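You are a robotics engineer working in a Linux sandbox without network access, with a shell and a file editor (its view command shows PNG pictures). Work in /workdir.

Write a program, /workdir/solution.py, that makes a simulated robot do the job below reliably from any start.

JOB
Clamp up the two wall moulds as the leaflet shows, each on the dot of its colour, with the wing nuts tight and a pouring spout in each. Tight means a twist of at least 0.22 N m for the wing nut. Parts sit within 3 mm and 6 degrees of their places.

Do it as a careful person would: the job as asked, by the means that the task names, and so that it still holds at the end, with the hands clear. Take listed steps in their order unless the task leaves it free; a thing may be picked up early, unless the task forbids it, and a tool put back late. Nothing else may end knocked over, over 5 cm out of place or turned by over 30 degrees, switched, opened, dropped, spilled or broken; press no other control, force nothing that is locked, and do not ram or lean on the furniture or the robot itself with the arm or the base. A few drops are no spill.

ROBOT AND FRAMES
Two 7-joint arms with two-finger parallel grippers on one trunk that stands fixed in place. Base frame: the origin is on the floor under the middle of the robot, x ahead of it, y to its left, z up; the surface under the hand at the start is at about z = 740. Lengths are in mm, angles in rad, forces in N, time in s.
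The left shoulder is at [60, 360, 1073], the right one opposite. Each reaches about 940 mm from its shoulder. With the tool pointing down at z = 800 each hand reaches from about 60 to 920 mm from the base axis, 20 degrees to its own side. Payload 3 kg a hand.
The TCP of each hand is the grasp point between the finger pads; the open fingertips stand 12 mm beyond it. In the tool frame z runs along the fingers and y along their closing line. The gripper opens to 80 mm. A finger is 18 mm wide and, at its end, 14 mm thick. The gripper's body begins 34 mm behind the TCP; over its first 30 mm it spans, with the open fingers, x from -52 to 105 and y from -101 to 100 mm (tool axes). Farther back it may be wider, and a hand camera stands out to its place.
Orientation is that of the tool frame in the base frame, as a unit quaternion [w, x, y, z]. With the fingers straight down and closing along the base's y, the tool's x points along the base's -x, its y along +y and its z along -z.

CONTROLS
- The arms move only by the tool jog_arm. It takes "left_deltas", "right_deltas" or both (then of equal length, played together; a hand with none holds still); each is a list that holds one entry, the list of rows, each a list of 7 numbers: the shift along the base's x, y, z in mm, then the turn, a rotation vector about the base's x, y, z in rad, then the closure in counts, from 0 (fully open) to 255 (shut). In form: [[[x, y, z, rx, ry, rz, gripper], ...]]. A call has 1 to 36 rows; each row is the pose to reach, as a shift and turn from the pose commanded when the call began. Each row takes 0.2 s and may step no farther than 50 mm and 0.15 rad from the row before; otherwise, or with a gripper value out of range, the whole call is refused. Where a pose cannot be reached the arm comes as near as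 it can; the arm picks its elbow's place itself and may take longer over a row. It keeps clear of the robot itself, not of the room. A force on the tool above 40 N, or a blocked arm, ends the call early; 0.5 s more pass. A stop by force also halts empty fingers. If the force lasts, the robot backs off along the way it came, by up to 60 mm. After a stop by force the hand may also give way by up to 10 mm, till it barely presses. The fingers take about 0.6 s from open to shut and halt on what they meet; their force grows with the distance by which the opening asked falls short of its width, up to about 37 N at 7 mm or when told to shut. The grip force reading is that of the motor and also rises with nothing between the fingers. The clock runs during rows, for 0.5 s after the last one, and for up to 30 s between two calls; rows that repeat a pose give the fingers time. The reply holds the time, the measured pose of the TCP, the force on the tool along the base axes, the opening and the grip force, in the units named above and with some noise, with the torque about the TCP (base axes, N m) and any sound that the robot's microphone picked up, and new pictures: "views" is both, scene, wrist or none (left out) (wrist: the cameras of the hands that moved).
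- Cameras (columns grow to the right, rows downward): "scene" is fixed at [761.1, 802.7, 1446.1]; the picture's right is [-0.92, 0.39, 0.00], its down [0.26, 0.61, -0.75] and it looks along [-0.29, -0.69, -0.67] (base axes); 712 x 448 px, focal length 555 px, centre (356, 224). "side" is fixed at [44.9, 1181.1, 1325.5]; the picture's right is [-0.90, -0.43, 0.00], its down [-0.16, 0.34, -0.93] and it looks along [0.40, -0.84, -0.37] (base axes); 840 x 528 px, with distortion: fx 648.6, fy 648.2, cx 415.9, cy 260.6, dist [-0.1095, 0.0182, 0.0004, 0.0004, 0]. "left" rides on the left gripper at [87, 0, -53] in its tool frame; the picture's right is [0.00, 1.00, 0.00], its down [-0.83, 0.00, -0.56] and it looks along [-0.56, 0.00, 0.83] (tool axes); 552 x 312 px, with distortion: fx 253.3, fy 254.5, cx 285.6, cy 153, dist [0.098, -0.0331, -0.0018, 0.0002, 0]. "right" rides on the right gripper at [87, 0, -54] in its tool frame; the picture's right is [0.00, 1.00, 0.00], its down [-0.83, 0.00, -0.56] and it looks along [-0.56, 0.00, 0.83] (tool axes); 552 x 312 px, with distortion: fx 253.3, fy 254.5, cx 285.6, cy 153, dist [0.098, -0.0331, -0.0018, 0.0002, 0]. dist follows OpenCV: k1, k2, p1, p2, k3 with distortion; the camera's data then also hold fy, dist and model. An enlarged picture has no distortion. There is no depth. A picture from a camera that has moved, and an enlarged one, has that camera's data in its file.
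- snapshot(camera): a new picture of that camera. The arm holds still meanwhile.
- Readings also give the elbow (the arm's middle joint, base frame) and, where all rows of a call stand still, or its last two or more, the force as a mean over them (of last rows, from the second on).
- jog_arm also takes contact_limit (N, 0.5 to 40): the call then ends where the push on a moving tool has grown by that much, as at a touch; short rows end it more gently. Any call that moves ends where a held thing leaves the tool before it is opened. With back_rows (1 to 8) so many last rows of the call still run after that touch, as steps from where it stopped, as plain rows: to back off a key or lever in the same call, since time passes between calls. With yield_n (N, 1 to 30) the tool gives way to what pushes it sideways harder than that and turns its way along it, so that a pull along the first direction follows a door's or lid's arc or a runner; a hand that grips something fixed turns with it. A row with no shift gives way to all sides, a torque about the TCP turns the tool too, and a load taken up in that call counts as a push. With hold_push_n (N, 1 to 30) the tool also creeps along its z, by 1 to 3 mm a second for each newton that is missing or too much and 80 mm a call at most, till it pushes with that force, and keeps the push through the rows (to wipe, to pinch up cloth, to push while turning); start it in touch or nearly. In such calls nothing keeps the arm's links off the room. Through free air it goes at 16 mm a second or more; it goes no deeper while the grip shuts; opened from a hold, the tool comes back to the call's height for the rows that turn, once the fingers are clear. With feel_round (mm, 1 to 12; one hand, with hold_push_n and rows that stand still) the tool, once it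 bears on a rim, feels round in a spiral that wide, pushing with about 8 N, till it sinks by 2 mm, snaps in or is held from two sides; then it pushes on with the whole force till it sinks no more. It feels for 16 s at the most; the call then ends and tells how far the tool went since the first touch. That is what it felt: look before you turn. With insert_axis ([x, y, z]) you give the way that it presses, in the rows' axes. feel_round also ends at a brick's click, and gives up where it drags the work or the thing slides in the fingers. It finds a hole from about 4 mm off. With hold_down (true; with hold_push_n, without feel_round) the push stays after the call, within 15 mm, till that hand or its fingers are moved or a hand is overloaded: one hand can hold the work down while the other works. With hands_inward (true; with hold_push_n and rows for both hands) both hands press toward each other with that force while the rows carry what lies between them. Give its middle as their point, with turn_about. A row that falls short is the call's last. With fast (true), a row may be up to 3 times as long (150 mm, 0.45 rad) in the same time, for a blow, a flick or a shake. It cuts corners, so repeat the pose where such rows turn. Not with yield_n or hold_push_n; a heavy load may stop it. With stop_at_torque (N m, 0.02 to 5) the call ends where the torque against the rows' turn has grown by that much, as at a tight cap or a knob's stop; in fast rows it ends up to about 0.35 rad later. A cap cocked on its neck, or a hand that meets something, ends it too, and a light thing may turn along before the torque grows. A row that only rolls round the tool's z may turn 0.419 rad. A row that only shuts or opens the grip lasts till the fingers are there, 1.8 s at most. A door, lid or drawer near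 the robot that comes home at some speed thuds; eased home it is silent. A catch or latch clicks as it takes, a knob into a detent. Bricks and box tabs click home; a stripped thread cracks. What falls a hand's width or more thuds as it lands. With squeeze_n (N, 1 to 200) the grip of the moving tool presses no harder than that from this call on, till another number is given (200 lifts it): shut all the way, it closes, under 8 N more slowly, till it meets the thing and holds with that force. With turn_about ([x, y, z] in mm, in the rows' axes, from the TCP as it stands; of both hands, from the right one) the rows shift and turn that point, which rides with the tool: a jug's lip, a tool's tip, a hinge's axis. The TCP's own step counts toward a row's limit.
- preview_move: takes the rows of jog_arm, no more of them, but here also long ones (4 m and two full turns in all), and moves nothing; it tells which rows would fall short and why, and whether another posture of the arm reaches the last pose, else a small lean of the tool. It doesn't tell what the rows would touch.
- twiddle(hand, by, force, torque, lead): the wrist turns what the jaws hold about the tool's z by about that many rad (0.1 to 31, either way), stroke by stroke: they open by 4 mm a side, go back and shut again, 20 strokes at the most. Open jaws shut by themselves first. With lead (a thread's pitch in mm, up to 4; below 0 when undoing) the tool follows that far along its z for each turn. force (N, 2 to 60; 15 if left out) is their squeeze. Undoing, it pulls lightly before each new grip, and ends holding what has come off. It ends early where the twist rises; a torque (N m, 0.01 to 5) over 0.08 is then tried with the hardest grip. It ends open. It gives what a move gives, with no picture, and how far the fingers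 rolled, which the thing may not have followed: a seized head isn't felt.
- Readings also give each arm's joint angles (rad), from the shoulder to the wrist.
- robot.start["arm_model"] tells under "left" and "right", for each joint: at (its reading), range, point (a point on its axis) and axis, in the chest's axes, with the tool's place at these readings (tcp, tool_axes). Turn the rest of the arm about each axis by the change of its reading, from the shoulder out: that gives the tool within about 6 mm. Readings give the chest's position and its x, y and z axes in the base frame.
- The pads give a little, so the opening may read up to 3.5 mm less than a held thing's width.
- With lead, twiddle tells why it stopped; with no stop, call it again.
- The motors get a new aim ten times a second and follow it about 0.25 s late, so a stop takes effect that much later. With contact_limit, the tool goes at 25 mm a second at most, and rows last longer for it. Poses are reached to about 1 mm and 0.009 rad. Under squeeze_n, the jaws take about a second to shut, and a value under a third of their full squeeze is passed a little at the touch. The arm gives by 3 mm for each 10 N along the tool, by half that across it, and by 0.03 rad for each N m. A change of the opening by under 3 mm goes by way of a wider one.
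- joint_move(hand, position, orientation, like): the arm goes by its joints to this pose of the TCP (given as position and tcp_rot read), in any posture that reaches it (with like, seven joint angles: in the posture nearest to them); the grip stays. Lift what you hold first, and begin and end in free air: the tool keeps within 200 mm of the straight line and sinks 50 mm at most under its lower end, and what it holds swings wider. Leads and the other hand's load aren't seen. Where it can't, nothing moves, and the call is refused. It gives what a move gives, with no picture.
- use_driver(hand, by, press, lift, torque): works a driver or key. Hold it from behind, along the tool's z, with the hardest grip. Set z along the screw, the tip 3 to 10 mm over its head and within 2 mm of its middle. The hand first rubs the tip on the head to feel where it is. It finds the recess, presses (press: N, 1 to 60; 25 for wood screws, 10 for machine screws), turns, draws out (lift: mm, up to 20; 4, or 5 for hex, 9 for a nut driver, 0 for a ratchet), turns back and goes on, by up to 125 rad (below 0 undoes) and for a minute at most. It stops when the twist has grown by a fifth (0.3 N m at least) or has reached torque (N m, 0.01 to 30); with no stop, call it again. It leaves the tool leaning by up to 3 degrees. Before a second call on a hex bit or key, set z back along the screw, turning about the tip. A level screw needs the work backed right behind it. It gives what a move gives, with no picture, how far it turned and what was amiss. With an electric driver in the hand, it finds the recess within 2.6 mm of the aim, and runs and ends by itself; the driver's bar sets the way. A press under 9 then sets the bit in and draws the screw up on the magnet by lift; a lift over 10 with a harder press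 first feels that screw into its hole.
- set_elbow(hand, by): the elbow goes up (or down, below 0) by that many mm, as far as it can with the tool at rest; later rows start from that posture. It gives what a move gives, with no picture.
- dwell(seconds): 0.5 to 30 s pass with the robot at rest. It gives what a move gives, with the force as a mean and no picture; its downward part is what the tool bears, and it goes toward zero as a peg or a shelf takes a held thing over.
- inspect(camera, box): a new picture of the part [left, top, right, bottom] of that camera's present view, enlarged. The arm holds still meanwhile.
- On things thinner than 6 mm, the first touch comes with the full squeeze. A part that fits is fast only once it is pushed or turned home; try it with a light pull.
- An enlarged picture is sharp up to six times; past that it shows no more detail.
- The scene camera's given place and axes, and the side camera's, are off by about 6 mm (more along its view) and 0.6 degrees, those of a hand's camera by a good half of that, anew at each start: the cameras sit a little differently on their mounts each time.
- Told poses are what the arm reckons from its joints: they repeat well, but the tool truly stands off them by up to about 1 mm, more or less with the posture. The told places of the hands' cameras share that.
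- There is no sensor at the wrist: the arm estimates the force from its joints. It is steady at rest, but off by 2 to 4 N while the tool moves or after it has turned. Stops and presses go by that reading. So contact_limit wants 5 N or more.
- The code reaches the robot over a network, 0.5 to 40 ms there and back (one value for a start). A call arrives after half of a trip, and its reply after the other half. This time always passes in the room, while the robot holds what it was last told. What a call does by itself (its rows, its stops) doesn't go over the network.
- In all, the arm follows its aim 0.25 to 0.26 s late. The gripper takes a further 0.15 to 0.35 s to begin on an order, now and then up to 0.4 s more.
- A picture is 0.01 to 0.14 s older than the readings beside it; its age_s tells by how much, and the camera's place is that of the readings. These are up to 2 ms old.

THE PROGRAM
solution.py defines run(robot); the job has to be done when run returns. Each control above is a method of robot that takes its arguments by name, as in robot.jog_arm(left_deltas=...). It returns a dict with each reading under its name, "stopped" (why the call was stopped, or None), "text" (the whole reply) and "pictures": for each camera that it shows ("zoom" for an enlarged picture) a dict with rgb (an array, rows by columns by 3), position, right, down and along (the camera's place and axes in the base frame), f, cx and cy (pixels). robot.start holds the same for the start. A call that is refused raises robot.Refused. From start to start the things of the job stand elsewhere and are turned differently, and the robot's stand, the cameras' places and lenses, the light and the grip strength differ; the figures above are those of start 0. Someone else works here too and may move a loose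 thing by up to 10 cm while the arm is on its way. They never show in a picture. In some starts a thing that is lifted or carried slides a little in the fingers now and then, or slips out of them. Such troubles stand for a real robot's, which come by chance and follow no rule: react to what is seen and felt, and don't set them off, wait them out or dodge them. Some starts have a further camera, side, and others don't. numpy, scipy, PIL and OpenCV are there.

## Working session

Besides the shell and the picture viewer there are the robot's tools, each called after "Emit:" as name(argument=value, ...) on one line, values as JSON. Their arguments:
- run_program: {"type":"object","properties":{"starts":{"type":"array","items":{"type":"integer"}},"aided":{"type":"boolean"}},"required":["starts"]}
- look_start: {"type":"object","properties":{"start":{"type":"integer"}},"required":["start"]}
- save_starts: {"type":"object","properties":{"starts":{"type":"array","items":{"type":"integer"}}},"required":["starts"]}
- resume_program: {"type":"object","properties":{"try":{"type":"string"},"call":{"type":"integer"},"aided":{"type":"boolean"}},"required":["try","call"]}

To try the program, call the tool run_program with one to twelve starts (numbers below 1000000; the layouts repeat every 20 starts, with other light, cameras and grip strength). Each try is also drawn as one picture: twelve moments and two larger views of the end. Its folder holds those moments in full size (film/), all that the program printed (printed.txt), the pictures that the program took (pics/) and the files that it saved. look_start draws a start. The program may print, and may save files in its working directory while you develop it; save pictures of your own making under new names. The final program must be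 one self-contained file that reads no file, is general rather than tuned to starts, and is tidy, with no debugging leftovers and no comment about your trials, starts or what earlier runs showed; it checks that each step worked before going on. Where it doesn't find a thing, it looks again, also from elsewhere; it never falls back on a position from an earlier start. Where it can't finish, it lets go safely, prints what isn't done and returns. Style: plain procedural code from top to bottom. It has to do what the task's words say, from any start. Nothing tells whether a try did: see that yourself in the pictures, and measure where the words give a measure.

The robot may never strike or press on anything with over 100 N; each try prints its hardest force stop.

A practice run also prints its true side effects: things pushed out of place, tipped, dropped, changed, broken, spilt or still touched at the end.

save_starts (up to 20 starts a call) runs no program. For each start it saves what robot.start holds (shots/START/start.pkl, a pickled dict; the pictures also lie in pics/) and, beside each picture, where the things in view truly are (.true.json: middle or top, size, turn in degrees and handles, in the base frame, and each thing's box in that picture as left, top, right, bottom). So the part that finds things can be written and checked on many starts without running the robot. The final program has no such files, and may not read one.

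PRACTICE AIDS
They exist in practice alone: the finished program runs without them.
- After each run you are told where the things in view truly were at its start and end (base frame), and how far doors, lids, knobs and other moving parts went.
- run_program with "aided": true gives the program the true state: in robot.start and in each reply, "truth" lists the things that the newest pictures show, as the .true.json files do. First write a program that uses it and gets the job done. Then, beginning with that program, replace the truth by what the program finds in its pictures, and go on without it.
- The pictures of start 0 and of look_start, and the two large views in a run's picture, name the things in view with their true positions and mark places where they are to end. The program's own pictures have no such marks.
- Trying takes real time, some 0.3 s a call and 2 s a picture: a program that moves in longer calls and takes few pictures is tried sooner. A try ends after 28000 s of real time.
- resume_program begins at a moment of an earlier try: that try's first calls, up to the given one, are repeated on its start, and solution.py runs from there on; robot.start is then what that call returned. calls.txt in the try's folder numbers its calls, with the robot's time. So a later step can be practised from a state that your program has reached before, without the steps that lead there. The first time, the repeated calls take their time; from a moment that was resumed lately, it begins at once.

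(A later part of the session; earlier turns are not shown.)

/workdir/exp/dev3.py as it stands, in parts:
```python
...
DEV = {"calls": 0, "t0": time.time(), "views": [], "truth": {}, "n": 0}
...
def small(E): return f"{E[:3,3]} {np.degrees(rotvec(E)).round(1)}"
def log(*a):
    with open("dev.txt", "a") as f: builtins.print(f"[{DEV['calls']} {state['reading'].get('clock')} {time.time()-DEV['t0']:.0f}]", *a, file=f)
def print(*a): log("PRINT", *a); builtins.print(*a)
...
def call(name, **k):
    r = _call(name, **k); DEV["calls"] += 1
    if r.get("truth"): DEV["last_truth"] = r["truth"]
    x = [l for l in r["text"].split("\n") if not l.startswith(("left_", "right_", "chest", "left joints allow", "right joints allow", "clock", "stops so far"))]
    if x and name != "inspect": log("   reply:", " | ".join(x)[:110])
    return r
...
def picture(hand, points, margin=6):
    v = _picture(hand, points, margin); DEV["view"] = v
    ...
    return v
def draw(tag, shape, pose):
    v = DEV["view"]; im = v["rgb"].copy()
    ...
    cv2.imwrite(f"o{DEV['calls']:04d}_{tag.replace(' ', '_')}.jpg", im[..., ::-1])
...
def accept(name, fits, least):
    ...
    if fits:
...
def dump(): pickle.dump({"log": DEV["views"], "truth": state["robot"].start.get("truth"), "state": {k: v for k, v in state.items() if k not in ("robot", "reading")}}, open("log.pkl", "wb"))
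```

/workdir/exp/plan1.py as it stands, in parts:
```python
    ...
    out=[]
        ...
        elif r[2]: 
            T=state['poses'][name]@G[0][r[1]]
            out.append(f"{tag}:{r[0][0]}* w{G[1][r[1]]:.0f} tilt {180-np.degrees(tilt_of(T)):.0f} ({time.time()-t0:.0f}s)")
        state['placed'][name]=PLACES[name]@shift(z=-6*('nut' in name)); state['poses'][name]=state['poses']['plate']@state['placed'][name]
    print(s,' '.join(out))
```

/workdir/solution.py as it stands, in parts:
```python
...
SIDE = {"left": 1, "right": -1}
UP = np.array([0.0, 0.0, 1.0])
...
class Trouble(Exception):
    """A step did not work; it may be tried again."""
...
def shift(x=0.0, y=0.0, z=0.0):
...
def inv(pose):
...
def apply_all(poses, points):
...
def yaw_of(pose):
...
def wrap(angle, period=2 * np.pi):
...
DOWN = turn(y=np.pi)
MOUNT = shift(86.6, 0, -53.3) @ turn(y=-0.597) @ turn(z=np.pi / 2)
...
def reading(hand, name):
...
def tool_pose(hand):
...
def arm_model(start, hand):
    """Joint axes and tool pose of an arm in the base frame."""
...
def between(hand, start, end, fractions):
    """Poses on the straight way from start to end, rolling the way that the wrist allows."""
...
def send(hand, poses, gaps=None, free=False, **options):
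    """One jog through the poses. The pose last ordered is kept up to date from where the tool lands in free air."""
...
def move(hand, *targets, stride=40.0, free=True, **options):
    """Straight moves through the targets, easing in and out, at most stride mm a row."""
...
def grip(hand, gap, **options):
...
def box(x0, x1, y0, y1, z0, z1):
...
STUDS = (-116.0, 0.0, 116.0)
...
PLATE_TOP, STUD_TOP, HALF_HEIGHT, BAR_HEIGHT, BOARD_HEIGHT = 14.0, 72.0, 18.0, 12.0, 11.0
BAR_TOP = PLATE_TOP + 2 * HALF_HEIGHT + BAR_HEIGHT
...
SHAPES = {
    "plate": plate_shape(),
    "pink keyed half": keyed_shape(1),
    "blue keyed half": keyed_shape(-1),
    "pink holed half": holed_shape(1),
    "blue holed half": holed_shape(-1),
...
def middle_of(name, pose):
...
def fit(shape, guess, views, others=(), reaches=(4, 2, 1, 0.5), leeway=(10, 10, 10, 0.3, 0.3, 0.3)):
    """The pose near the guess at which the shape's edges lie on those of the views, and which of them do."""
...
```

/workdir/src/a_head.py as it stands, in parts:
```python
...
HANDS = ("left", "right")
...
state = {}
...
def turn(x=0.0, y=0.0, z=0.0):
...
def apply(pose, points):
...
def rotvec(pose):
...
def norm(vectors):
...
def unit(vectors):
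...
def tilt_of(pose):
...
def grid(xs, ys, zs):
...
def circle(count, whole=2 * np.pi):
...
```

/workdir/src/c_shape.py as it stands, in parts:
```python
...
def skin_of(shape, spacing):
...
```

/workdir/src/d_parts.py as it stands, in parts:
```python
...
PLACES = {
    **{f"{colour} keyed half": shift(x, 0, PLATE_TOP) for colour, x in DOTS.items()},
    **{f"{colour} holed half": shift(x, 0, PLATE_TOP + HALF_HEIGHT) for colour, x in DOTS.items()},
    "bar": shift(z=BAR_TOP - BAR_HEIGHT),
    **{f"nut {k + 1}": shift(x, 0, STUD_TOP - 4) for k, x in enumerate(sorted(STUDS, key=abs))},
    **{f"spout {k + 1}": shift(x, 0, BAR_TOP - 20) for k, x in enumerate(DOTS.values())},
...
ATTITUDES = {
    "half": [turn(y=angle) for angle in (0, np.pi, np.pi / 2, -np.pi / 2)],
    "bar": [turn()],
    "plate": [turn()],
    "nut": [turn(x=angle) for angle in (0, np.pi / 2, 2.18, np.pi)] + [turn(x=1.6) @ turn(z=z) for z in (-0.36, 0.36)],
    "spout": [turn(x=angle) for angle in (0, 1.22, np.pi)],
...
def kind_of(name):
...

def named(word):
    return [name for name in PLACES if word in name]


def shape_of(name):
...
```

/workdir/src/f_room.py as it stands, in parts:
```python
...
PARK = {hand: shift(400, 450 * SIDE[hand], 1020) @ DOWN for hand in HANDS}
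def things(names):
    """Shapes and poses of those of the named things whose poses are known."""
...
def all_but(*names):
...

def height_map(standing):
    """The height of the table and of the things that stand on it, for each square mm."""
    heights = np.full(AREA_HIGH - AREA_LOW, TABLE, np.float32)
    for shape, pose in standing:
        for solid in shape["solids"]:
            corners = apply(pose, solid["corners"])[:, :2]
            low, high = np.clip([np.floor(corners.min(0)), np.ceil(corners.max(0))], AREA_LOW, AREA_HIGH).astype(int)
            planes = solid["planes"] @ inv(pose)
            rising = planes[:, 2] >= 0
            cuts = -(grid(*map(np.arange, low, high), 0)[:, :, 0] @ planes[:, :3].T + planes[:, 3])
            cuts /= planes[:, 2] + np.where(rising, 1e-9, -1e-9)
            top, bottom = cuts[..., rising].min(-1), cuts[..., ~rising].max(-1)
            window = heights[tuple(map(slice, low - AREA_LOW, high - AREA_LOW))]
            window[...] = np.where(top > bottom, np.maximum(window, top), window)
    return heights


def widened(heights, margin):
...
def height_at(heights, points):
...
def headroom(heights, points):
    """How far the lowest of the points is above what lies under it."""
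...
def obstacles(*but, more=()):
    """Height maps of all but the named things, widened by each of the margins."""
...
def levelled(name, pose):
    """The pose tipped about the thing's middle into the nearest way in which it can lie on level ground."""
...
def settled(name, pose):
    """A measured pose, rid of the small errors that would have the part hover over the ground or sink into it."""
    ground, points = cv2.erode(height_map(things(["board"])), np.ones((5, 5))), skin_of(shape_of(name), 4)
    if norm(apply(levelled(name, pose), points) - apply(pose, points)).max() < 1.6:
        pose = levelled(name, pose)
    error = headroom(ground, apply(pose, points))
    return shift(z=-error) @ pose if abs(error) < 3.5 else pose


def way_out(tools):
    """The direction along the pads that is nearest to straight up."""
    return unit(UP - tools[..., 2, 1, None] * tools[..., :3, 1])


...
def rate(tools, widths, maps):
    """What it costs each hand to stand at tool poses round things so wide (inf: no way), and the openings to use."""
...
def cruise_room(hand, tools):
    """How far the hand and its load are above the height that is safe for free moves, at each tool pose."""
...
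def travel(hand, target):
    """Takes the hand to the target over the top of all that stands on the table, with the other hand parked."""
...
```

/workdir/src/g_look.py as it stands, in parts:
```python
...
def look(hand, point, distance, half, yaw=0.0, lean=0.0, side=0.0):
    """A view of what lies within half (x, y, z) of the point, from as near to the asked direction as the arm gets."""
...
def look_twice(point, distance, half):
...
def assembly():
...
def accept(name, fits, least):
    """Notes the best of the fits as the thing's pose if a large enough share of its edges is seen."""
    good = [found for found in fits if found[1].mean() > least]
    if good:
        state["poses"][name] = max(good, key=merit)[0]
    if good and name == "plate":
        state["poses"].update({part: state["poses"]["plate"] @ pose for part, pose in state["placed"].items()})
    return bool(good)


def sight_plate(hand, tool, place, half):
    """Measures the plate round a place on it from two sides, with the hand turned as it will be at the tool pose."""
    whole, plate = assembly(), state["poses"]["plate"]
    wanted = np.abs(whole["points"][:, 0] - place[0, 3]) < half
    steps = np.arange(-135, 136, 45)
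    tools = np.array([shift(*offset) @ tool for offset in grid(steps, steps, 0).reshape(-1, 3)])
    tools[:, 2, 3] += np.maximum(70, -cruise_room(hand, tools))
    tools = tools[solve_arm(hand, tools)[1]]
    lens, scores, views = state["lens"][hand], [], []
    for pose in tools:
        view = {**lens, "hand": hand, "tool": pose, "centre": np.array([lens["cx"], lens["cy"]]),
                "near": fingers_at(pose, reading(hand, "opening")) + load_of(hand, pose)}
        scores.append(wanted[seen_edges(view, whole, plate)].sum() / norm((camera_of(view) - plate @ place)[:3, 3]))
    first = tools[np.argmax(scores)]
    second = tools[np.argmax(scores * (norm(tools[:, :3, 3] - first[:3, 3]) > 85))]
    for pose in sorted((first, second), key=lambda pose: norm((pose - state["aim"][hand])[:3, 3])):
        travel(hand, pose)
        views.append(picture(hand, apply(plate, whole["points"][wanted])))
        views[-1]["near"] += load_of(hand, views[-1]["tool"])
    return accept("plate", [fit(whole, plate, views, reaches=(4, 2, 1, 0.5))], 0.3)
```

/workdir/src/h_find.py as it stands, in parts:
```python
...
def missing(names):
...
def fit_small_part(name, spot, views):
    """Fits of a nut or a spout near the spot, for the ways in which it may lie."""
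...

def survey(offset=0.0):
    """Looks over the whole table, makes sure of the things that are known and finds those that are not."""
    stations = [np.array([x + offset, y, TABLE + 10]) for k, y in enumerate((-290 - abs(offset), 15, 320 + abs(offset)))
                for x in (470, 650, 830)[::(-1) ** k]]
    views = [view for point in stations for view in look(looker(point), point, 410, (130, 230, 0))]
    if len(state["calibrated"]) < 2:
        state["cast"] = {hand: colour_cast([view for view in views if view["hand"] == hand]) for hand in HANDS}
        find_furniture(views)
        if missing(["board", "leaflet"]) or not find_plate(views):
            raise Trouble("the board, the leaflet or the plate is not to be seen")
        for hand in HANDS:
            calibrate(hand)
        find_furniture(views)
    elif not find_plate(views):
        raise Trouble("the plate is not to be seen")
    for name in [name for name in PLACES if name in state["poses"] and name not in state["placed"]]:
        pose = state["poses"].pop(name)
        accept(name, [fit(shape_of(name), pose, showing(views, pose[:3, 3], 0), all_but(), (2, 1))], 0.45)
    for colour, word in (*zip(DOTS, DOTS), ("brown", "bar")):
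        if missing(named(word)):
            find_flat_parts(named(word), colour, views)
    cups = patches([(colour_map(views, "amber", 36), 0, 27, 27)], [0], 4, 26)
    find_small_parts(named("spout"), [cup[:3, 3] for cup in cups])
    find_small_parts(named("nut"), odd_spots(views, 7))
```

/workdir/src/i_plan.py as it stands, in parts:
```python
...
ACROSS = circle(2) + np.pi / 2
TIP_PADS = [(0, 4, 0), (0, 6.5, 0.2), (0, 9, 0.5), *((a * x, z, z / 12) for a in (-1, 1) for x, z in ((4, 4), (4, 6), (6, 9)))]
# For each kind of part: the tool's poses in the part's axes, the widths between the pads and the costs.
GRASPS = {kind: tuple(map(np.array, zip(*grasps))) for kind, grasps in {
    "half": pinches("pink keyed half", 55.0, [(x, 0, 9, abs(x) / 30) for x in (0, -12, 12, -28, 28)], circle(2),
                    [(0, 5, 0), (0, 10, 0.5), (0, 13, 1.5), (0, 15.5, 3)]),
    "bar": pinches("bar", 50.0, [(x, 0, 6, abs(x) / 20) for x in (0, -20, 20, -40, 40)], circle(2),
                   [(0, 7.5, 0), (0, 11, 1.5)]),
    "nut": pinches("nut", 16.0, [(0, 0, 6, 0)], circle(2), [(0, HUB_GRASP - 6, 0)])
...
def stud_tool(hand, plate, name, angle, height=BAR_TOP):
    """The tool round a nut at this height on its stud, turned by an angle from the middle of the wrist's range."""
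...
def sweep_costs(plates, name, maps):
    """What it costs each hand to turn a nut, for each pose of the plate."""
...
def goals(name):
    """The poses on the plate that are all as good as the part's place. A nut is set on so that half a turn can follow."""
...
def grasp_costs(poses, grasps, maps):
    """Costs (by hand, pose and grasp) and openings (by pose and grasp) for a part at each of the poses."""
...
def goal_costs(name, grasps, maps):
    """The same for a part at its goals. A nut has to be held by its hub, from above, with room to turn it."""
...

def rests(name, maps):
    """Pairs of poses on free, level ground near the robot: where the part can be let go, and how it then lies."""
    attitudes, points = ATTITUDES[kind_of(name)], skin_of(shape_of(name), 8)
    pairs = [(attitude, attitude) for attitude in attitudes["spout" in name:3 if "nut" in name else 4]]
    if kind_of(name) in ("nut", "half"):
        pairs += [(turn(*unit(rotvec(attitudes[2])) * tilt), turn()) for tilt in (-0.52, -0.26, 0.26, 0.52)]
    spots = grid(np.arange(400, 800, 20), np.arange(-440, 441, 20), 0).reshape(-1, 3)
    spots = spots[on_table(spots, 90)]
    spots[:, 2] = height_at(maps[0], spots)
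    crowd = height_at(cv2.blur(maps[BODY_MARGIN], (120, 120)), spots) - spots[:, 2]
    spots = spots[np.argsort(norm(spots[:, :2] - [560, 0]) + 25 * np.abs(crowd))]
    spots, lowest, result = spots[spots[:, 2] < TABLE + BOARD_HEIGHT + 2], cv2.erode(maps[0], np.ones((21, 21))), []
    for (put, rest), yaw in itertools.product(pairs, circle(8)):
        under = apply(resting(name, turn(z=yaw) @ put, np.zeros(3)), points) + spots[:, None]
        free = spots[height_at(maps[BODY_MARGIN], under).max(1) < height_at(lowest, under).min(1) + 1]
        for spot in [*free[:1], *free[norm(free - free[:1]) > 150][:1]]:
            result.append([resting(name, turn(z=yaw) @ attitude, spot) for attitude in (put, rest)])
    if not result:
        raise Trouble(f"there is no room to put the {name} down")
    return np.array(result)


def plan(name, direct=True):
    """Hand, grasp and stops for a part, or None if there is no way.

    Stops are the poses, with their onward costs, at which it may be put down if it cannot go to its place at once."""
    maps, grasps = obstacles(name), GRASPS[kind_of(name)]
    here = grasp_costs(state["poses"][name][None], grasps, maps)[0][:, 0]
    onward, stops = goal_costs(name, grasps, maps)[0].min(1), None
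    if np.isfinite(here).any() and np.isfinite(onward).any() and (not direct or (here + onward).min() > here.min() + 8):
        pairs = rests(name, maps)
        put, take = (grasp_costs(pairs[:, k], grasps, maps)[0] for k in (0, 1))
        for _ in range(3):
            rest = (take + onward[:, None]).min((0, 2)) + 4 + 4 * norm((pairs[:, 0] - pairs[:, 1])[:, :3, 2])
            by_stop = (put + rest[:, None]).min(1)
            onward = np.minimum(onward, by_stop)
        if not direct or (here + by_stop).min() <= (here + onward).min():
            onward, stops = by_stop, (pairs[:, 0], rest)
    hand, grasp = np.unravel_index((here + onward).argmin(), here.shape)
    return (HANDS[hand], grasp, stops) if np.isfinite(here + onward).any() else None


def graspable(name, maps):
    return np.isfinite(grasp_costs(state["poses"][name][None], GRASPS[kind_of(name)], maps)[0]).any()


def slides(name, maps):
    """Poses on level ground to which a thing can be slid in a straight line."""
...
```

```bash
cd /workdir && python - <<'EOF'
p='/workdir/src/i_plan.py'; s=open(p).read()
s=s.replace(s[s.index("TIP_PADS = "):s.index("# For each kind of part")],"TIP_PADS = [(0, 4.4, 0), (0, 7, 0.4), (-4, 6.4, 0.2), (4, 6.4, 0.2), (-6, 8.5, 0.8), (6, 8.5, 0.8)]\n")
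old=s[s.index("def rests"):s.index("    spots = grid(np.arange(400")]
new='''def rests(name, maps, every):
    """Pairs of poses on free, level ground near the robot: where the part can be let go, and how it then lies."""
    attitudes, points = ATTITUDES[kind_of(name)], skin_of(shape_of(name), 8)
    pairs = [(attitude, attitude) for attitude in attitudes["spout" in name:]]
    if kind_of(name) in ("nut", "half"):
        pairs += [(turn(*unit(rotvec(attitudes[2])) * tilt), turn()) for tilt in (-0.52, -0.26, 0.26, 0.52)]
'''
s=s.replace(old,new).replace("itertools.product(pairs, circle(8))","itertools.product(pairs if every else pairs[:1], circle(8))")
old=s[s.index("def plan"):s.index("def graspable")]
new='''def plan(name, direct=True):
    """Hand, grasp and stops for a part, or None if there is no way.

    Stops are the poses, with their onward costs, at which it may be put down if it cannot go to its place at once."""
    maps, grasps = obstacles(name), GRASPS[kind_of(name)]
    here = grasp_costs(state["poses"][name][None], grasps, maps)[0][:, 0]
    onward = goal_costs(name, grasps, obstacles(*loose()))[0].min(1)
    total, stops = here + onward + (0 if direct else np.inf), None
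    for every in (False, True):
        if np.isfinite(here.min() + onward.min()) and total.min() > here.min() + (30 if every else 7):
            pairs = rests(name, maps, every)
            put, take = (grasp_costs(pairs[:, k], grasps, maps)[0] for k in (0, 1))
            for _ in range(4):
                rest = (take + onward[:, None]).min((0, 2)) + 4 + 4 * norm((pairs[:, 0] - pairs[:, 1])[:, :3, 2])
                by_stop = (put + rest[:, None]).min(1)
                onward = np.minimum(onward, by_stop)
            if (here + by_stop).min() < total.min():
                total, stops = here + by_stop, (pairs[:, 0], rest)
    hand, grasp = np.unravel_index(total.argmin(), total.shape)
    return (HANDS[hand], grasp, stops) if np.isfinite(total).any() else None


'''
s=s.replace(old,new)
open(p,'w').write(s)
p='/workdir/src/f_room.py'; s=open(p).read()
s=s.replace('''    if norm(apply(levelled(name, pose), points) - apply(pose, points)).max() < 1.6:
''','''    if norm(apply(levelled(name, pose), points) - apply(pose, points)).max() < (3.5 if is_small(name) else 1.6):
''')
s=s.replace('''def height_map(''','''def loose():
    """The parts that are known to lie about."""
    return [name for name in PLACES if name in state["poses"] and name not in state["placed"]]


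def height_map(''')
open(p,'w').write(s)
p='/workdir/src/d_parts.py'; s=open(p).read()
s=s.replace('''def named(''','''def is_small(name):
    return kind_of(name) in ("nut", "spout")


def named(''')
open(p,'w').write(s)
p='/workdir/exp/plan1.py'; s=open(p).read()
s=s.replace('''            T=state['poses'][name]@G[0][r[1]]
            out.append(f"{tag}:{r[0][0]}* w{G[1][r[1]]:.0f} tilt {180-np.degrees(tilt_of(T)):.0f} ({time.time()-t0:.0f}s)")
''','''            out.append(f'\\n    {tag}:')
            for it in range(5):
                if not r or not r[2]: break
                T=state['poses'][name]@G[0][r[1]]; k=[r[1]]
                c=grasp_costs(r[2][0],(G[0][k],G[1][k],0),obstacles(name))[0][HANDS.index(r[0]),:,0]+r[2][1]; P=r[2][0][c.argmin()]
                out.append(f"{r[0][0]} w{G[1][r[1]]:.0f} tilt {180-np.degrees(tilt_of(T)):.0f} > {180-np.degrees(tilt_of(P@G[0][r[1]])):.0f} part {np.degrees(tilt_of(P)):.0f} at {P[:3,3].round()} ({time.time()-t0:.0f}s);")
                state['poses'][name]=settled(name,levelled(name,P)); r=plan(name)
''')
open(p,'w').write(s)
EOF
(python exp/plan1.py 0 2 3 4 5 > /tmp/o1 & python exp/plan1.py 6 7 8 ; wait; cat /tmp/o1)
```

```text
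import 1.9609096050262451 {'half': 664, 'bar': 168, 'nut': 828, 'spout': 432}
6 
    n1: r w36 tilt 0 > 0 part 0 at [600. -20. 751.] (6s); 
    n2: r w36 tilt 0 > 0 part 0 at [460.  40. 740.] (5s); 
    n3: r w36 tilt 35 > 0 part 90 at [610. -20. 759.] (27s); r w36 tilt 45 > 30 part 15 at [600. -21. 753.] (58s);
7 pkh:NONE(now False early False) 
    bhh: r w55 tilt 0 > 0 part 0 at [540.   0. 740.] (3s); n1:NONE(now True early True) n2:NONE(now True early True)
8 phh:NONE(now False early False) 
    n1: r w3 tilt 0 > 0 part 0 at [560.   0. 751.] (4s); n2:NONE(now False early True) 
    n3: r w36 tilt 5 > 30 part 90 at [420. -50. 748.] (23s); r w36 tilt 30 > 45 part 15 at [557.   3. 753.] (46s);
import 1.664705514907837 {'half': 664, 'bar': 168, 'nut': 828, 'spout': 432}
0 
    n1: r w36 tilt 0 > 0 part 0 at [540.   0. 751.] (5s); 
    n3: r w35 tilt 0 > 0 part 0 at [ 600. -140.  751.] (4s);
2 pkh:NONE(now False early False) 
    bkh: r w55 tilt 0 > 0 part 0 at [ 580. -120.  751.] (5s); 
    n3: r w16 tilt 0 > 0 part 0 at [540. -20. 751.] (3s);
3 
    bkh: r w55 tilt 30 > 30 part 0 at [520. -60. 740.] (3s); 
    n1: r w16 tilt 0 > 0 part 0 at [660. 100. 751.] (3s); 
    n2: r w16 tilt 0 > 0 part 0 at [540.   0. 740.] (3s); n3:NONE(now True early True)
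4 
    n3: r w35 tilt 47 > 20 part 30 at [400.  57. 744.] (29s);
5 
    pkh: l w55 tilt 0 > 0 part 0 at [420. -40. 740.] (4s); 
    n2: r w36 tilt 0 > 0 part 0 at [ 560. -140.  751.] (4s); 
    n3: r w3 tilt 0 > 0 part 0 at [ 560. -140.  751.] (4s);
```

```bash
cd /workdir && cat > src/j_hands.py <<'EOF'


# ---------------------------------------------------------------- picking up and putting down

# How far each kind of part goes down from where it first meets its pins, keys, studs or hole.
ENTRIES = {"keyed": 7.0, "holed": 5.0, "bar": 22.0, "nut": 4.0, "spout": 20.0}


def corners_of(name, pose):
    return apply(pose, shape_of(name)["corners"])


def above(hand, tool):
    return shift(z=max(55, -cruise_room(hand, [tool])[0])) @ tool


def drawn_back(tool):
    return shift(*25 * way_out(tool)) @ tool


def rise(hand):
    back = drawn_back(state["aim"][hand])
    return move(hand, back, above(hand, back), stride=14, free=False)


def feel(hand, target, limit=8.0, pace=1.0):
    """Goes toward the target in short rows till something is touched, and tells whether it was."""
    start = state["aim"][hand]
    count = int(min(norm((target - start)[:3, 3]) / pace + 1, 36))
    return bool(send(hand, between(hand, start, target, np.arange(1, count + 1) / count), contact_limit=limit)["stopped"])


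def last_look(hand, name):
    """Makes sure that a thing under the hand still lies where it did."""
    pose, shape = state["poses"][name], assembly() if name == "plate" else shape_of(name)
    views = [picture(hand, corners_of(name, pose), 20)]
    found = best_fit(shape, [[pose]], views, all_but(name, *state["placed"]), spread=3, leeway=(3, 3, 3, 0.1, 0.1, 0.1))
    if not accept(name, [found], 0.42):
        raise Trouble(f"the {name} is no longer where it was")


def reach_for(hand, name, grasp, gap):
    """Brings the fingers to just above their place on a thing, and gives that place."""
    travel(hand, above(hand, drawn_back(state["poses"][name] @ grasp)))
    grip(hand, gap)
    last_look(hand, name)
    move(hand, drawn_back(state["poses"][name] @ grasp), stride=14)
    last_look(hand, name)
    move(hand, drawn_back(state["poses"][name] @ grasp))
    return state["poses"][name] @ grasp


def take_hold(hand, name, grasp, width, gap):
    tool = reach_for(hand, name, grasp, gap)
    if feel(hand, tool, 9, 2.5) and norm((tool_pose(hand) - tool)[:3, 3]) > 3:
        raise Trouble(f"the fingers met something on their way round the {name}")
    grip(hand, 0, squeeze_n=25 if "spout" in name else 200)
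    if not fills(hand, width):
        grip(hand, gap)
        raise Trouble(f"the fingers did not close on the {name}")


def fills(hand, width):
    return max(width - 4.5, 0.8) < reading(hand, "opening") < width + 2.5


def measure_seat(hand):
    """Sees how the part sits in the fingers now."""
    name, seat, width = state["held"][hand]
    if not fills(hand, width):
        raise Trouble(f"the {name} has slipped from the fingers")
    views = [picture(hand, corners_of(name, tool_pose(hand) @ seat), 25)]
    shape, tool = shape_of(name), views[0]["tool"]
    slid = [[tool @ turn(y=pitch) @ shift(x, 0, z) @ seat for x in (-7, 0, 7) for z in (-3, 0, 3, 6)]
            for pitch in np.linspace(-0.5, 0.5, 11)]
    pose, hits = max((best_fit(shape, groups, views, spread=4.5) for groups in ([[tool @ seat]], slid)), key=merit)
    if hits.mean() < 0.35:
        raise Trouble(f"the {name} is not to be seen in the fingers")
    state["held"][hand] = name, inv(tool) @ pose, width


def held_grasp(hand):
    _, seat, width = state["held"][hand]
    return inv(seat)[None], np.array([width]), 0


def pick(hand, name, number):
    grasp, width, _ = (values[number] for values in GRASPS[kind_of(name)])
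    gap = rate((state["poses"][name] @ grasp)[None], width[None], obstacles(name))[1][0]
    take_hold(hand, name, grasp, width, gap)
    seat = inv(tool_pose(hand)) @ state["poses"].pop(name)
    state["held"][hand] = name, seat, width
    rise(hand)
    measure_seat(hand)


def hover(hand, pose, lift):
    """Brings the held part to a pose, lifted by a vector, and gives the opening with which to let go there."""
    maps = obstacles()
    for stage in ("above", "near", "there"):
        costs, gaps = grasp_costs(pose[None], held_grasp(hand), maps)
        if np.isinf(costs[HANDS.index(hand)]).all():
            raise Trouble(f"the {state['held'][hand][0]} sits badly in the fingers")
        tool = shift(*lift) @ pose @ inv(state["held"][hand][1])
        if stage == "above":
            travel(hand, above(hand, shift(z=-25) @ tool))
        elif move(hand, tool, stride=12)["stopped"]:
            raise Trouble(f"the {hand} hand was stopped ({state['reading']['stopped']})")
        if stage != "there":
            measure_seat(hand)
    return gaps[0, 0]


def let_go(hand, gap):
    name, seat, _ = state["held"].pop(hand)
    state["poses"][name] = tool_pose(hand) @ seat
    grip(hand, gap)
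    rise(hand)


def set_down(hand, poses, onward):
    """Puts the held part down at the cheapest of the poses, and sees how it lies."""
    name = state["held"][hand][0]
    costs = grasp_costs(poses, held_grasp(hand), obstacles())[0][HANDS.index(hand), :, 0] + onward
    if np.isinf(costs).all():
        raise Trouble(f"the {name} cannot be put down as it sits in the fingers")
    pose = poses[costs.argmin()]
    gap = hover(hand, pose, 10 * UP)
    feel(hand, shift(z=-4) @ pose @ inv(state["held"][hand][1]), 6)
    let_go(hand, gap)
    look_again(name)


def put_in(hand, goal):
    """Lowers the held part into its place on the plate, feeling for the way; gives the opening to let go with."""
    name, seat, width = state["held"][hand]
    entry = next(depth for word, depth in ENTRIES.items() if word in name)
    sight_plate(hand, state["poses"]["plate"] @ goal @ inv(seat), goal, 150 if name == "bar" else 70)
    for offset in ((0, 0), (0, 0), (1.3, 0), (-1.3, 0), (0, 1.3), (0, -1.3)):
        place = state["poses"]["plate"] @ shift(*offset) @ goal
        gap = hover(hand, place, (entry + 5) * place[:3, 2])
        start, home = state["aim"][hand], place @ inv(state["held"][hand][1])
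        for _ in range(2):
            touched = feel(hand, shift(*-6 * place[:3, 2]) @ home)
            short = (tool_pose(hand) - home)[:3, 3] @ place[:3, 2]
            if touched and fills(hand, width) and -4.5 < short < 1.5:
                return gap
            if short > entry - 3 or short < 0:
                break
        move(hand, start, stride=6)
    raise Trouble(f"the {name} does not go into its place")


def check_placed(name, goal):
    """Counts the part as placed if it is seen in its place."""
    views = look_again(name)
    accept("plate", [fit(assembly(), state["poses"]["plate"], views, things([name]), (3, 2, 1, 0.6))], 0.3)
    off = inv(state["poses"]["plate"] @ goal) @ state["poses"][name]
    corners = shape_of(name)["corners"]
    if norm(apply(off @ turn(z=-yaw_of(off) * ("spout" in name)), corners) - corners).max() > 3:
        raise Trouble(f"the {name} does not sit in its place")
    state["placed"][name] = goal


def drag(name, poses, costs):
    """Slides a part to the cheapest of the poses with the shut fingertips on its top, or the plate by its middle stud."""
    pose, maps = state["poses"][name], obstacles(name, *state["placed"] if name == "plate" else ())
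    middle = middle_of(name, pose)
    turns = np.array([turn(z=yaw) @ turn(y=pitch) @ DOWN for yaw in circle(24) for pitch in np.linspace(-0.75, 0.75, 11)])
    if name == "plate":
        tools = shift(*apply(pose, [0, 0, STUD_TOP + 4 if "bar" in state["placed"] else 62])) @ turns
    else:
        top = height_at(widened(height_map(things([name])), 8), middle)
        tips = apply_all(turns, box(-9.7, 9.7, 0, 0, 12.4, 12.4))
        lowest = [tip[tip[:, 2] < tip[:, 2].min() + 1].mean(0) for tip in tips]
        tools = np.array([shift(*middle[:2], top) @ shift(*-tip) @ tool for tip, tool in zip(lowest, turns)])
    ways = np.array([middle_of(name, end) - middle for end in poses]) * [1, 1, 0]
    costs, widths = costs + norm(ways) / 30, np.zeros(len(tools))
    start, order = rate(tools, widths, maps)[0], np.argsort(costs)[:12]
    totals = np.array([start + rate(shift(*ways[k]) @ tools, widths, maps)[0] + costs[k] for k in order])
    if np.isinf(totals).all():
        raise Trouble(f"the {name} cannot be got at")
    best, hand, number = np.unravel_index(totals.argmin(), totals.shape)
    hand, way, grasp = HANDS[hand], ways[order[best]], inv(pose) @ tools[number]
    if name == "plate":
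        take_hold(hand, name, grasp, 6, 24)
        feel(hand, shift(*way) @ state["aim"][hand], 25, 3)
        grip(hand, 24)
    else:
        reach_for(hand, name, grasp, 0)
        legs = int(norm(way) / 25) + 1
        for leg in range(legs):
            if not feel(hand, shift(z=-35) @ state["aim"][hand], 7):
                break
            pressed = shift(z=-2) @ state["aim"][hand]
            move(hand, pressed, shift(*way / legs) @ pressed, shift(*way / legs + 9 * UP) @ pressed, stride=6, free=False)
    rise(hand)
    state["poses"][name] = poses[order[best]]
EOF
cat > src/k_nuts.py <<'EOF'


# ---------------------------------------------------------------- wing nuts

PITCH = 1.0


def nut_angle(hand, pose):
    """The wrist's angle for a tool or nut pose, as stud_tool counts it."""
    return wrap(yaw_of(pose @ DOWN) + SIDE[hand] * np.pi / 2)


def stroke(hand, name, angle, pace, **options):
    """Turns the held nut clockwise on its stud by the angle, following the thread."""
    plate, start = state["poses"]["plate"], state["aim"][hand]
    axis = shift(*start[:3, 3] - plate[:3, 3]) @ plate
    if hand in state["held"]:
        axis[:3, 3] = (start @ state["held"][hand][1])[:3, 3]
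    angles = np.linspace(0, angle, int(angle / pace) + 2)[1:]
    return send(hand, [axis @ turn(z=-a) @ shift(z=-PITCH * a / (2 * np.pi)) @ inv(axis) @ start for a in angles], **options)


def watch_nut(hand, name):
    """With the hand over a nut: measures where the plate is, and how the nut stands on its stud."""
    nut = state["placed"].pop(name)
    views = [picture(hand, apply(state["poses"]["plate"] @ nut, box(-40, 40, -40, 40, -10, 20)))]
    seen = accept("plate", [best_fit(assembly(), [[state["poses"]["plate"]]], views, things([name]), spread=4.5,
                                     leeway=(3, 3, 1, 0.003, 0.003, 0.05))], 0.25)
    stud = state["poses"]["plate"] @ shift(PLACES[name][0, 3], 0, nut[2, 3])
    groups = [[stud @ shift(z=z) @ turn(z=yaw) for yaw in circle(24, np.pi)] for z in (-1.5, 0, 1.5)]
    if not seen or not accept(name, [best_fit(SHAPES["nut"], groups, views, things(["plate"]), spread=1.5,
                                              leeway=(0.3, 0.3, 3, 0.02, 0.02, 0.3))], 0.35):
        raise Trouble(f"{name} is not to be seen on its stud")
    state["placed"][name] = inv(state["poses"]["plate"]) @ state["poses"][name]
    return state["placed"][name][2, 3]


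def twist_reading(hand):
    return np.mean([call("dwell", seconds=0.5)[f"{hand}_ft_torque"][2] for _ in range(4)])


def start_nut(hand):
    """Gives the nut that is held on its stud its first half turn."""
    name, seat, _ = state["held"][hand]
    stroke(hand, name, 3.1, 0.14, stop_at_torque=0.7)
    state["poses"][name] = tool_pose(hand) @ seat
    state["placed"][name] = inv(state["poses"]["plate"]) @ state["poses"][name]
    del state["held"][hand]
    grip(hand, NUT_GAP)


def screw(hand, name):
    for _ in range(18):
        height = watch_nut(hand, name)
        angle = wrap(nut_angle(hand, state["poses"][name]) - SWEEP + np.pi / 2, np.pi) + SWEEP - np.pi / 2
        tool = stud_tool(hand, state["poses"]["plate"], name, angle, max(height, BAR_TOP))
        roll_to(hand, tool)
        grip(hand, 0)
        room = min(angle + SWEEP, 3.1)
        log("NUT", name, round(height, 2), round(angle, 2), reading(hand, "opening"), reading(hand, "wrist_force"))
        if height > BAR_TOP + 1.3:
            stroke(hand, name, room, 0.39, stop_at_torque=0.7)
        else:
            T = []
            for k in range(int(room / 0.1)):
                stroke(hand, name, 0.0999, 0.1); T.append(reading(hand, "ft_torque")[2])
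                if abs(T[-1]) > 0.85: break
            log("torques", np.array(T))
            if abs(T[-1]) > 0.85:
                a = twist_reading(hand); grip(hand, NUT_GAP); log("twist", a, twist_reading(hand))
                rise(hand); state["tight"].add(name)
                return
        grip(hand, NUT_GAP)
    raise Trouble(f"{name} does not come tight")


def roll_to(hand, tool):
    """Takes the open fingers round the nut to the tool pose."""
    start = state["aim"][hand]
    angle = nut_angle(hand, start) - nut_angle(hand, tool)
    for part in (0.5, 0.5) if abs(angle) > 3.1 else (1,):
        angles = np.linspace(0, part * angle, int(abs(part * angle) / 0.39) + 2)[1:]
        send(hand, [state["aim"][hand] @ turn(z=a) for a in angles])
    move(hand, tool, stride=10)
EOF
cat > src/z_run.py <<'EOF'


# ---------------------------------------------------------------- the job

def begin(robot):
    state.update(robot=robot, reading=robot.start, poses={}, placed={}, held={}, calibrated=set(), tight=set())
    state["arms"] = {hand: arm_model(robot.start, hand) for hand in HANDS}
    state["lens"] = {hand: robot.start["pictures"][hand] for hand in HANDS}
    state["aim"] = {hand: tool_pose(hand) for hand in HANDS}
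    state["mount"], state["gap"], state["landings"] = (dict.fromkeys(HANDS, value) for value in (MOUNT, 80.0, 1))


def to_do():
    return [name for name in PLACES if name not in (state["tight"] if "nut" in name else state["placed"])]


def share_out():
    """Names like parts so that each goes to the place on its own side."""
    for kind in ("nut", "spout"):
        names = sorted(set(named(kind)) & set(loose()), key=lambda name: (state["poses"]["plate"] @ PLACES[name])[1, 3])
        state["poses"].update(zip(names, sorted((state["poses"][name] for name in names), key=lambda pose: pose[1, 3])))


def bring_plate_near():
    """Slides the plate to where all nuts can be turned, if it is not there, and tells whether it had to."""
    maps = obstacles("plate", *state["placed"])

    def costs(plates):
        return np.max([sweep_costs(plates, name, maps).min(0) for name in named("nut")], 0)

    if len(state["tight"]) == len(STUDS) or np.isfinite(costs([shift(x=3) @ state["poses"]["plate"]])):
        return False
    poses = slides("plate", maps)
    drag("plate", poses, costs(shift(x=9) @ poses))
    return True


def in_the_way(current):
    """A part that should be moved early: it lies on the plate, or the clamped moulds would shut it in."""
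    plate = state["poses"]["plate"]
    for name in loose():
        before = [(shape_of(part), plate @ PLACES[part]) for part in itertools.takewhile(name.__ne__, PLACES)]
        over = (np.abs(apply(inv(plate) @ state["poses"][name], skin_of(shape_of(name), 8)))[:, :2] < [140, 38]).all(1)
        near = norm((state["poses"][name] - plate)[:3, 3]) < 280
        if name != current and (over.any() or near and not graspable(name, obstacles(*loose(), more=before))
                                and graspable(name, obstacles(name))):
            return name
    return None


def fetch(name, direct=True):
    """Does one move toward holding a part as its place needs: picks it up, puts it down anew, or gets at it."""
    route = plan(name, direct)
    if route:
        hand, number, stops = route
        pick(hand, name, number)
        if stops:
            set_down(hand, *stops)
        return
    for other in loose() if not graspable(name, obstacles(name)) else ():
        if other != name and graspable(name, obstacles(name, other)) and graspable(other, obstacles(other)):
            return fetch(other, direct=False)
    maps = obstacles(name)
    poses = slides(name, maps)
    drag(name, poses, grasp_costs(shift(x=10) @ poses, GRASPS[kind_of(name)], maps)[0].min((0, 2))
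         + grasp_costs(poses, GRASPS[kind_of(name)], maps)[0].min((0, 2)))
    look_again(name)


def set_aside(hand):
    pairs = rests(state["held"][hand][0], obstacles(), every=True)
    set_down(hand, pairs[:, 0], 8 * norm((pairs[:, 0] - np.eye(4))[:, :3, 2]))


def advance(name):
    """Does the next thing that is needed to get the part into its place. Tells whether the table needs a new look."""
    for hand, (held, _, _) in list(state["held"].items()):
        costs = goal_costs(held, held_grasp(hand), obstacles())[0][HANDS.index(hand), :, 0]
        if held != name or np.isinf(costs).all():
            set_aside(hand)
            return False
        goal = goals(name)[costs.argmin()]
        gap = put_in(hand, goal)
        if "nut" in name:
            start_nut(hand)
            screw(hand, name)
        else:
            let_go(hand, gap)
            check_placed(name, goal)
        return False
    if missing([name]):
        raise Trouble(f"the {name} has not been found")
    if bring_plate_near():
        return True
    share_out()
    other = in_the_way(name)
    fetch(other or name, direct=other is None)
    return False


def run(robot):
    begin(robot)
    troubles, unsure = 0, True
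    for _ in range(90):
        if not to_do() or troubles > 3:
            break
        try:
            if unsure:
                survey()
            unsure = advance(to_do()[0])
        except (Trouble, robot.Refused) as trouble:
            print(f"Trouble: {trouble}")
            troubles, unsure = troubles + 1, True
            for hand, (_, _, width) in list(state["held"].items()):
                if not fills(hand, width):
                    del state["held"][hand]
    for hand in HANDS:
        travel(hand, PARK[hand])
    print(f"Not done: {', '.join(to_do())}" if to_do() else "Both moulds are clamped up.")
EOF
python - <<'EOF'
p='/workdir/src/g_look.py'; s=open(p).read()
s=s.replace('''        state["poses"][name] = max(good, key=merit)[0]
''','''        pose = max(good, key=merit)[0]
        state["poses"][name] = settled(name, pose) if name in PLACES else pose
''')
s=s.replace('''    return accept("plate", [fit(whole, plate, views, reaches=(4, 2, 1, 0.5))], 0.3)''','''    if not accept("plate", [best_fit(whole, [[plate]], views, spread=4.5)], 0.35):
        raise Trouble("the plate is no longer where it was")''')
open(p,'w').write(s)
p='/workdir/src/f_room.py'; s=open(p).read()
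old=s[s.index("    if norm(apply(levelled(name, pose), points)"):s.index("def way_out")]
new='''    if abs(headroom(ground, apply(pose, points))) > 3.5:
        return pose
    if norm(apply(levelled(name, pose), points) - apply(pose, points)).max() < (3.5 if is_small(name) else 1.6):
        pose = levelled(name, pose)
    return shift(z=-headroom(ground, apply(pose, points))) @ pose


'''
s=s.replace(old,new); open(p,'w').write(s)
p='/workdir/src/h_find.py'; s=open(p).read()
s=s.replace('''def survey(''','''def look_again(name):
    """Measures a part that has just been let go, and gives the views of it."""
    pose = state["poses"].pop(name)
    middle, half = middle_of(name, pose), np.ptp(apply(pose, shape_of(name)["corners"]), axis=0) / 2 + 25
    views = look_twice(middle, 170 + half.max(), half)
    groups = [[pose @ turn(z=yaw)] for yaw in np.linspace(-0.4, 0.4, 1 if is_small(name) else 9) * (not is_small(name))]
    fits = [best_fit(shape_of(name), groups, views, all_but(), spread=9)] if views else []
    if is_small(name) and all(hits.mean() < 0.6 for _, hits in fits):
        fits += fit_small_part(name, middle * [1, 1, 0], views)
    if not accept(name, fits, 0.46):
        raise Trouble(f"the {name} is not where it was left")
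    return views


def survey(''')
open(p,'w').write(s)
EOF
cat > exp/e9.py <<'EOF'

def traced(fn, fmt=None):
    def g(*a, **k):
        log(">", fn.__name__, *[x for x in a if isinstance(x, (str, int, float, np.integer))])
        return fn(*a, **k)
    return g
for _n in "pick set_down put_in drag check_placed set_aside survey start_nut fetch".split(): globals()[_n] = traced(globals()[_n])
_ms = measure_seat
def measure_seat(hand):
    old = state["held"][hand][1]; global best_fit; _b = best_fit; Q = []
    def best_fit(*a, **k): r = _b(*a, **k); Q.append(round(float(r[1].mean()), 2)); return r
    try: _ms(hand)
    finally:
        best_fit = _b
        name, seat, _ = state["held"][hand]
        log("seat", name, "change", small(seat @ inv(old)), "q", Q, "open", reading(hand, "opening")); draw("seat", shape_of(name), DEV["view"]["tool"] @ seat)
_feel = feel
def feel(hand, target, *a, **k):
    r = _feel(hand, target, *a, **k); log("feel", r, "left", (tool_pose(hand) - target)[:3, 3], "F", reading(hand, "wrist_force")); return r
_run = run
def run(robot):
    try: _run(robot)
    finally: dump(); print(round(time.time() - DEV["t0"]), "s")
EOF
cat > tools/build.sh <<'EOF'
cd /workdir; cat src/*.py exp/dev3.py exp/e9.py > solution.py; python -m pyflakes solution.py 2>/dev/null | head; python -c "import solution"
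EOF
sh tools/build.sh
```

```text
(no output)
```

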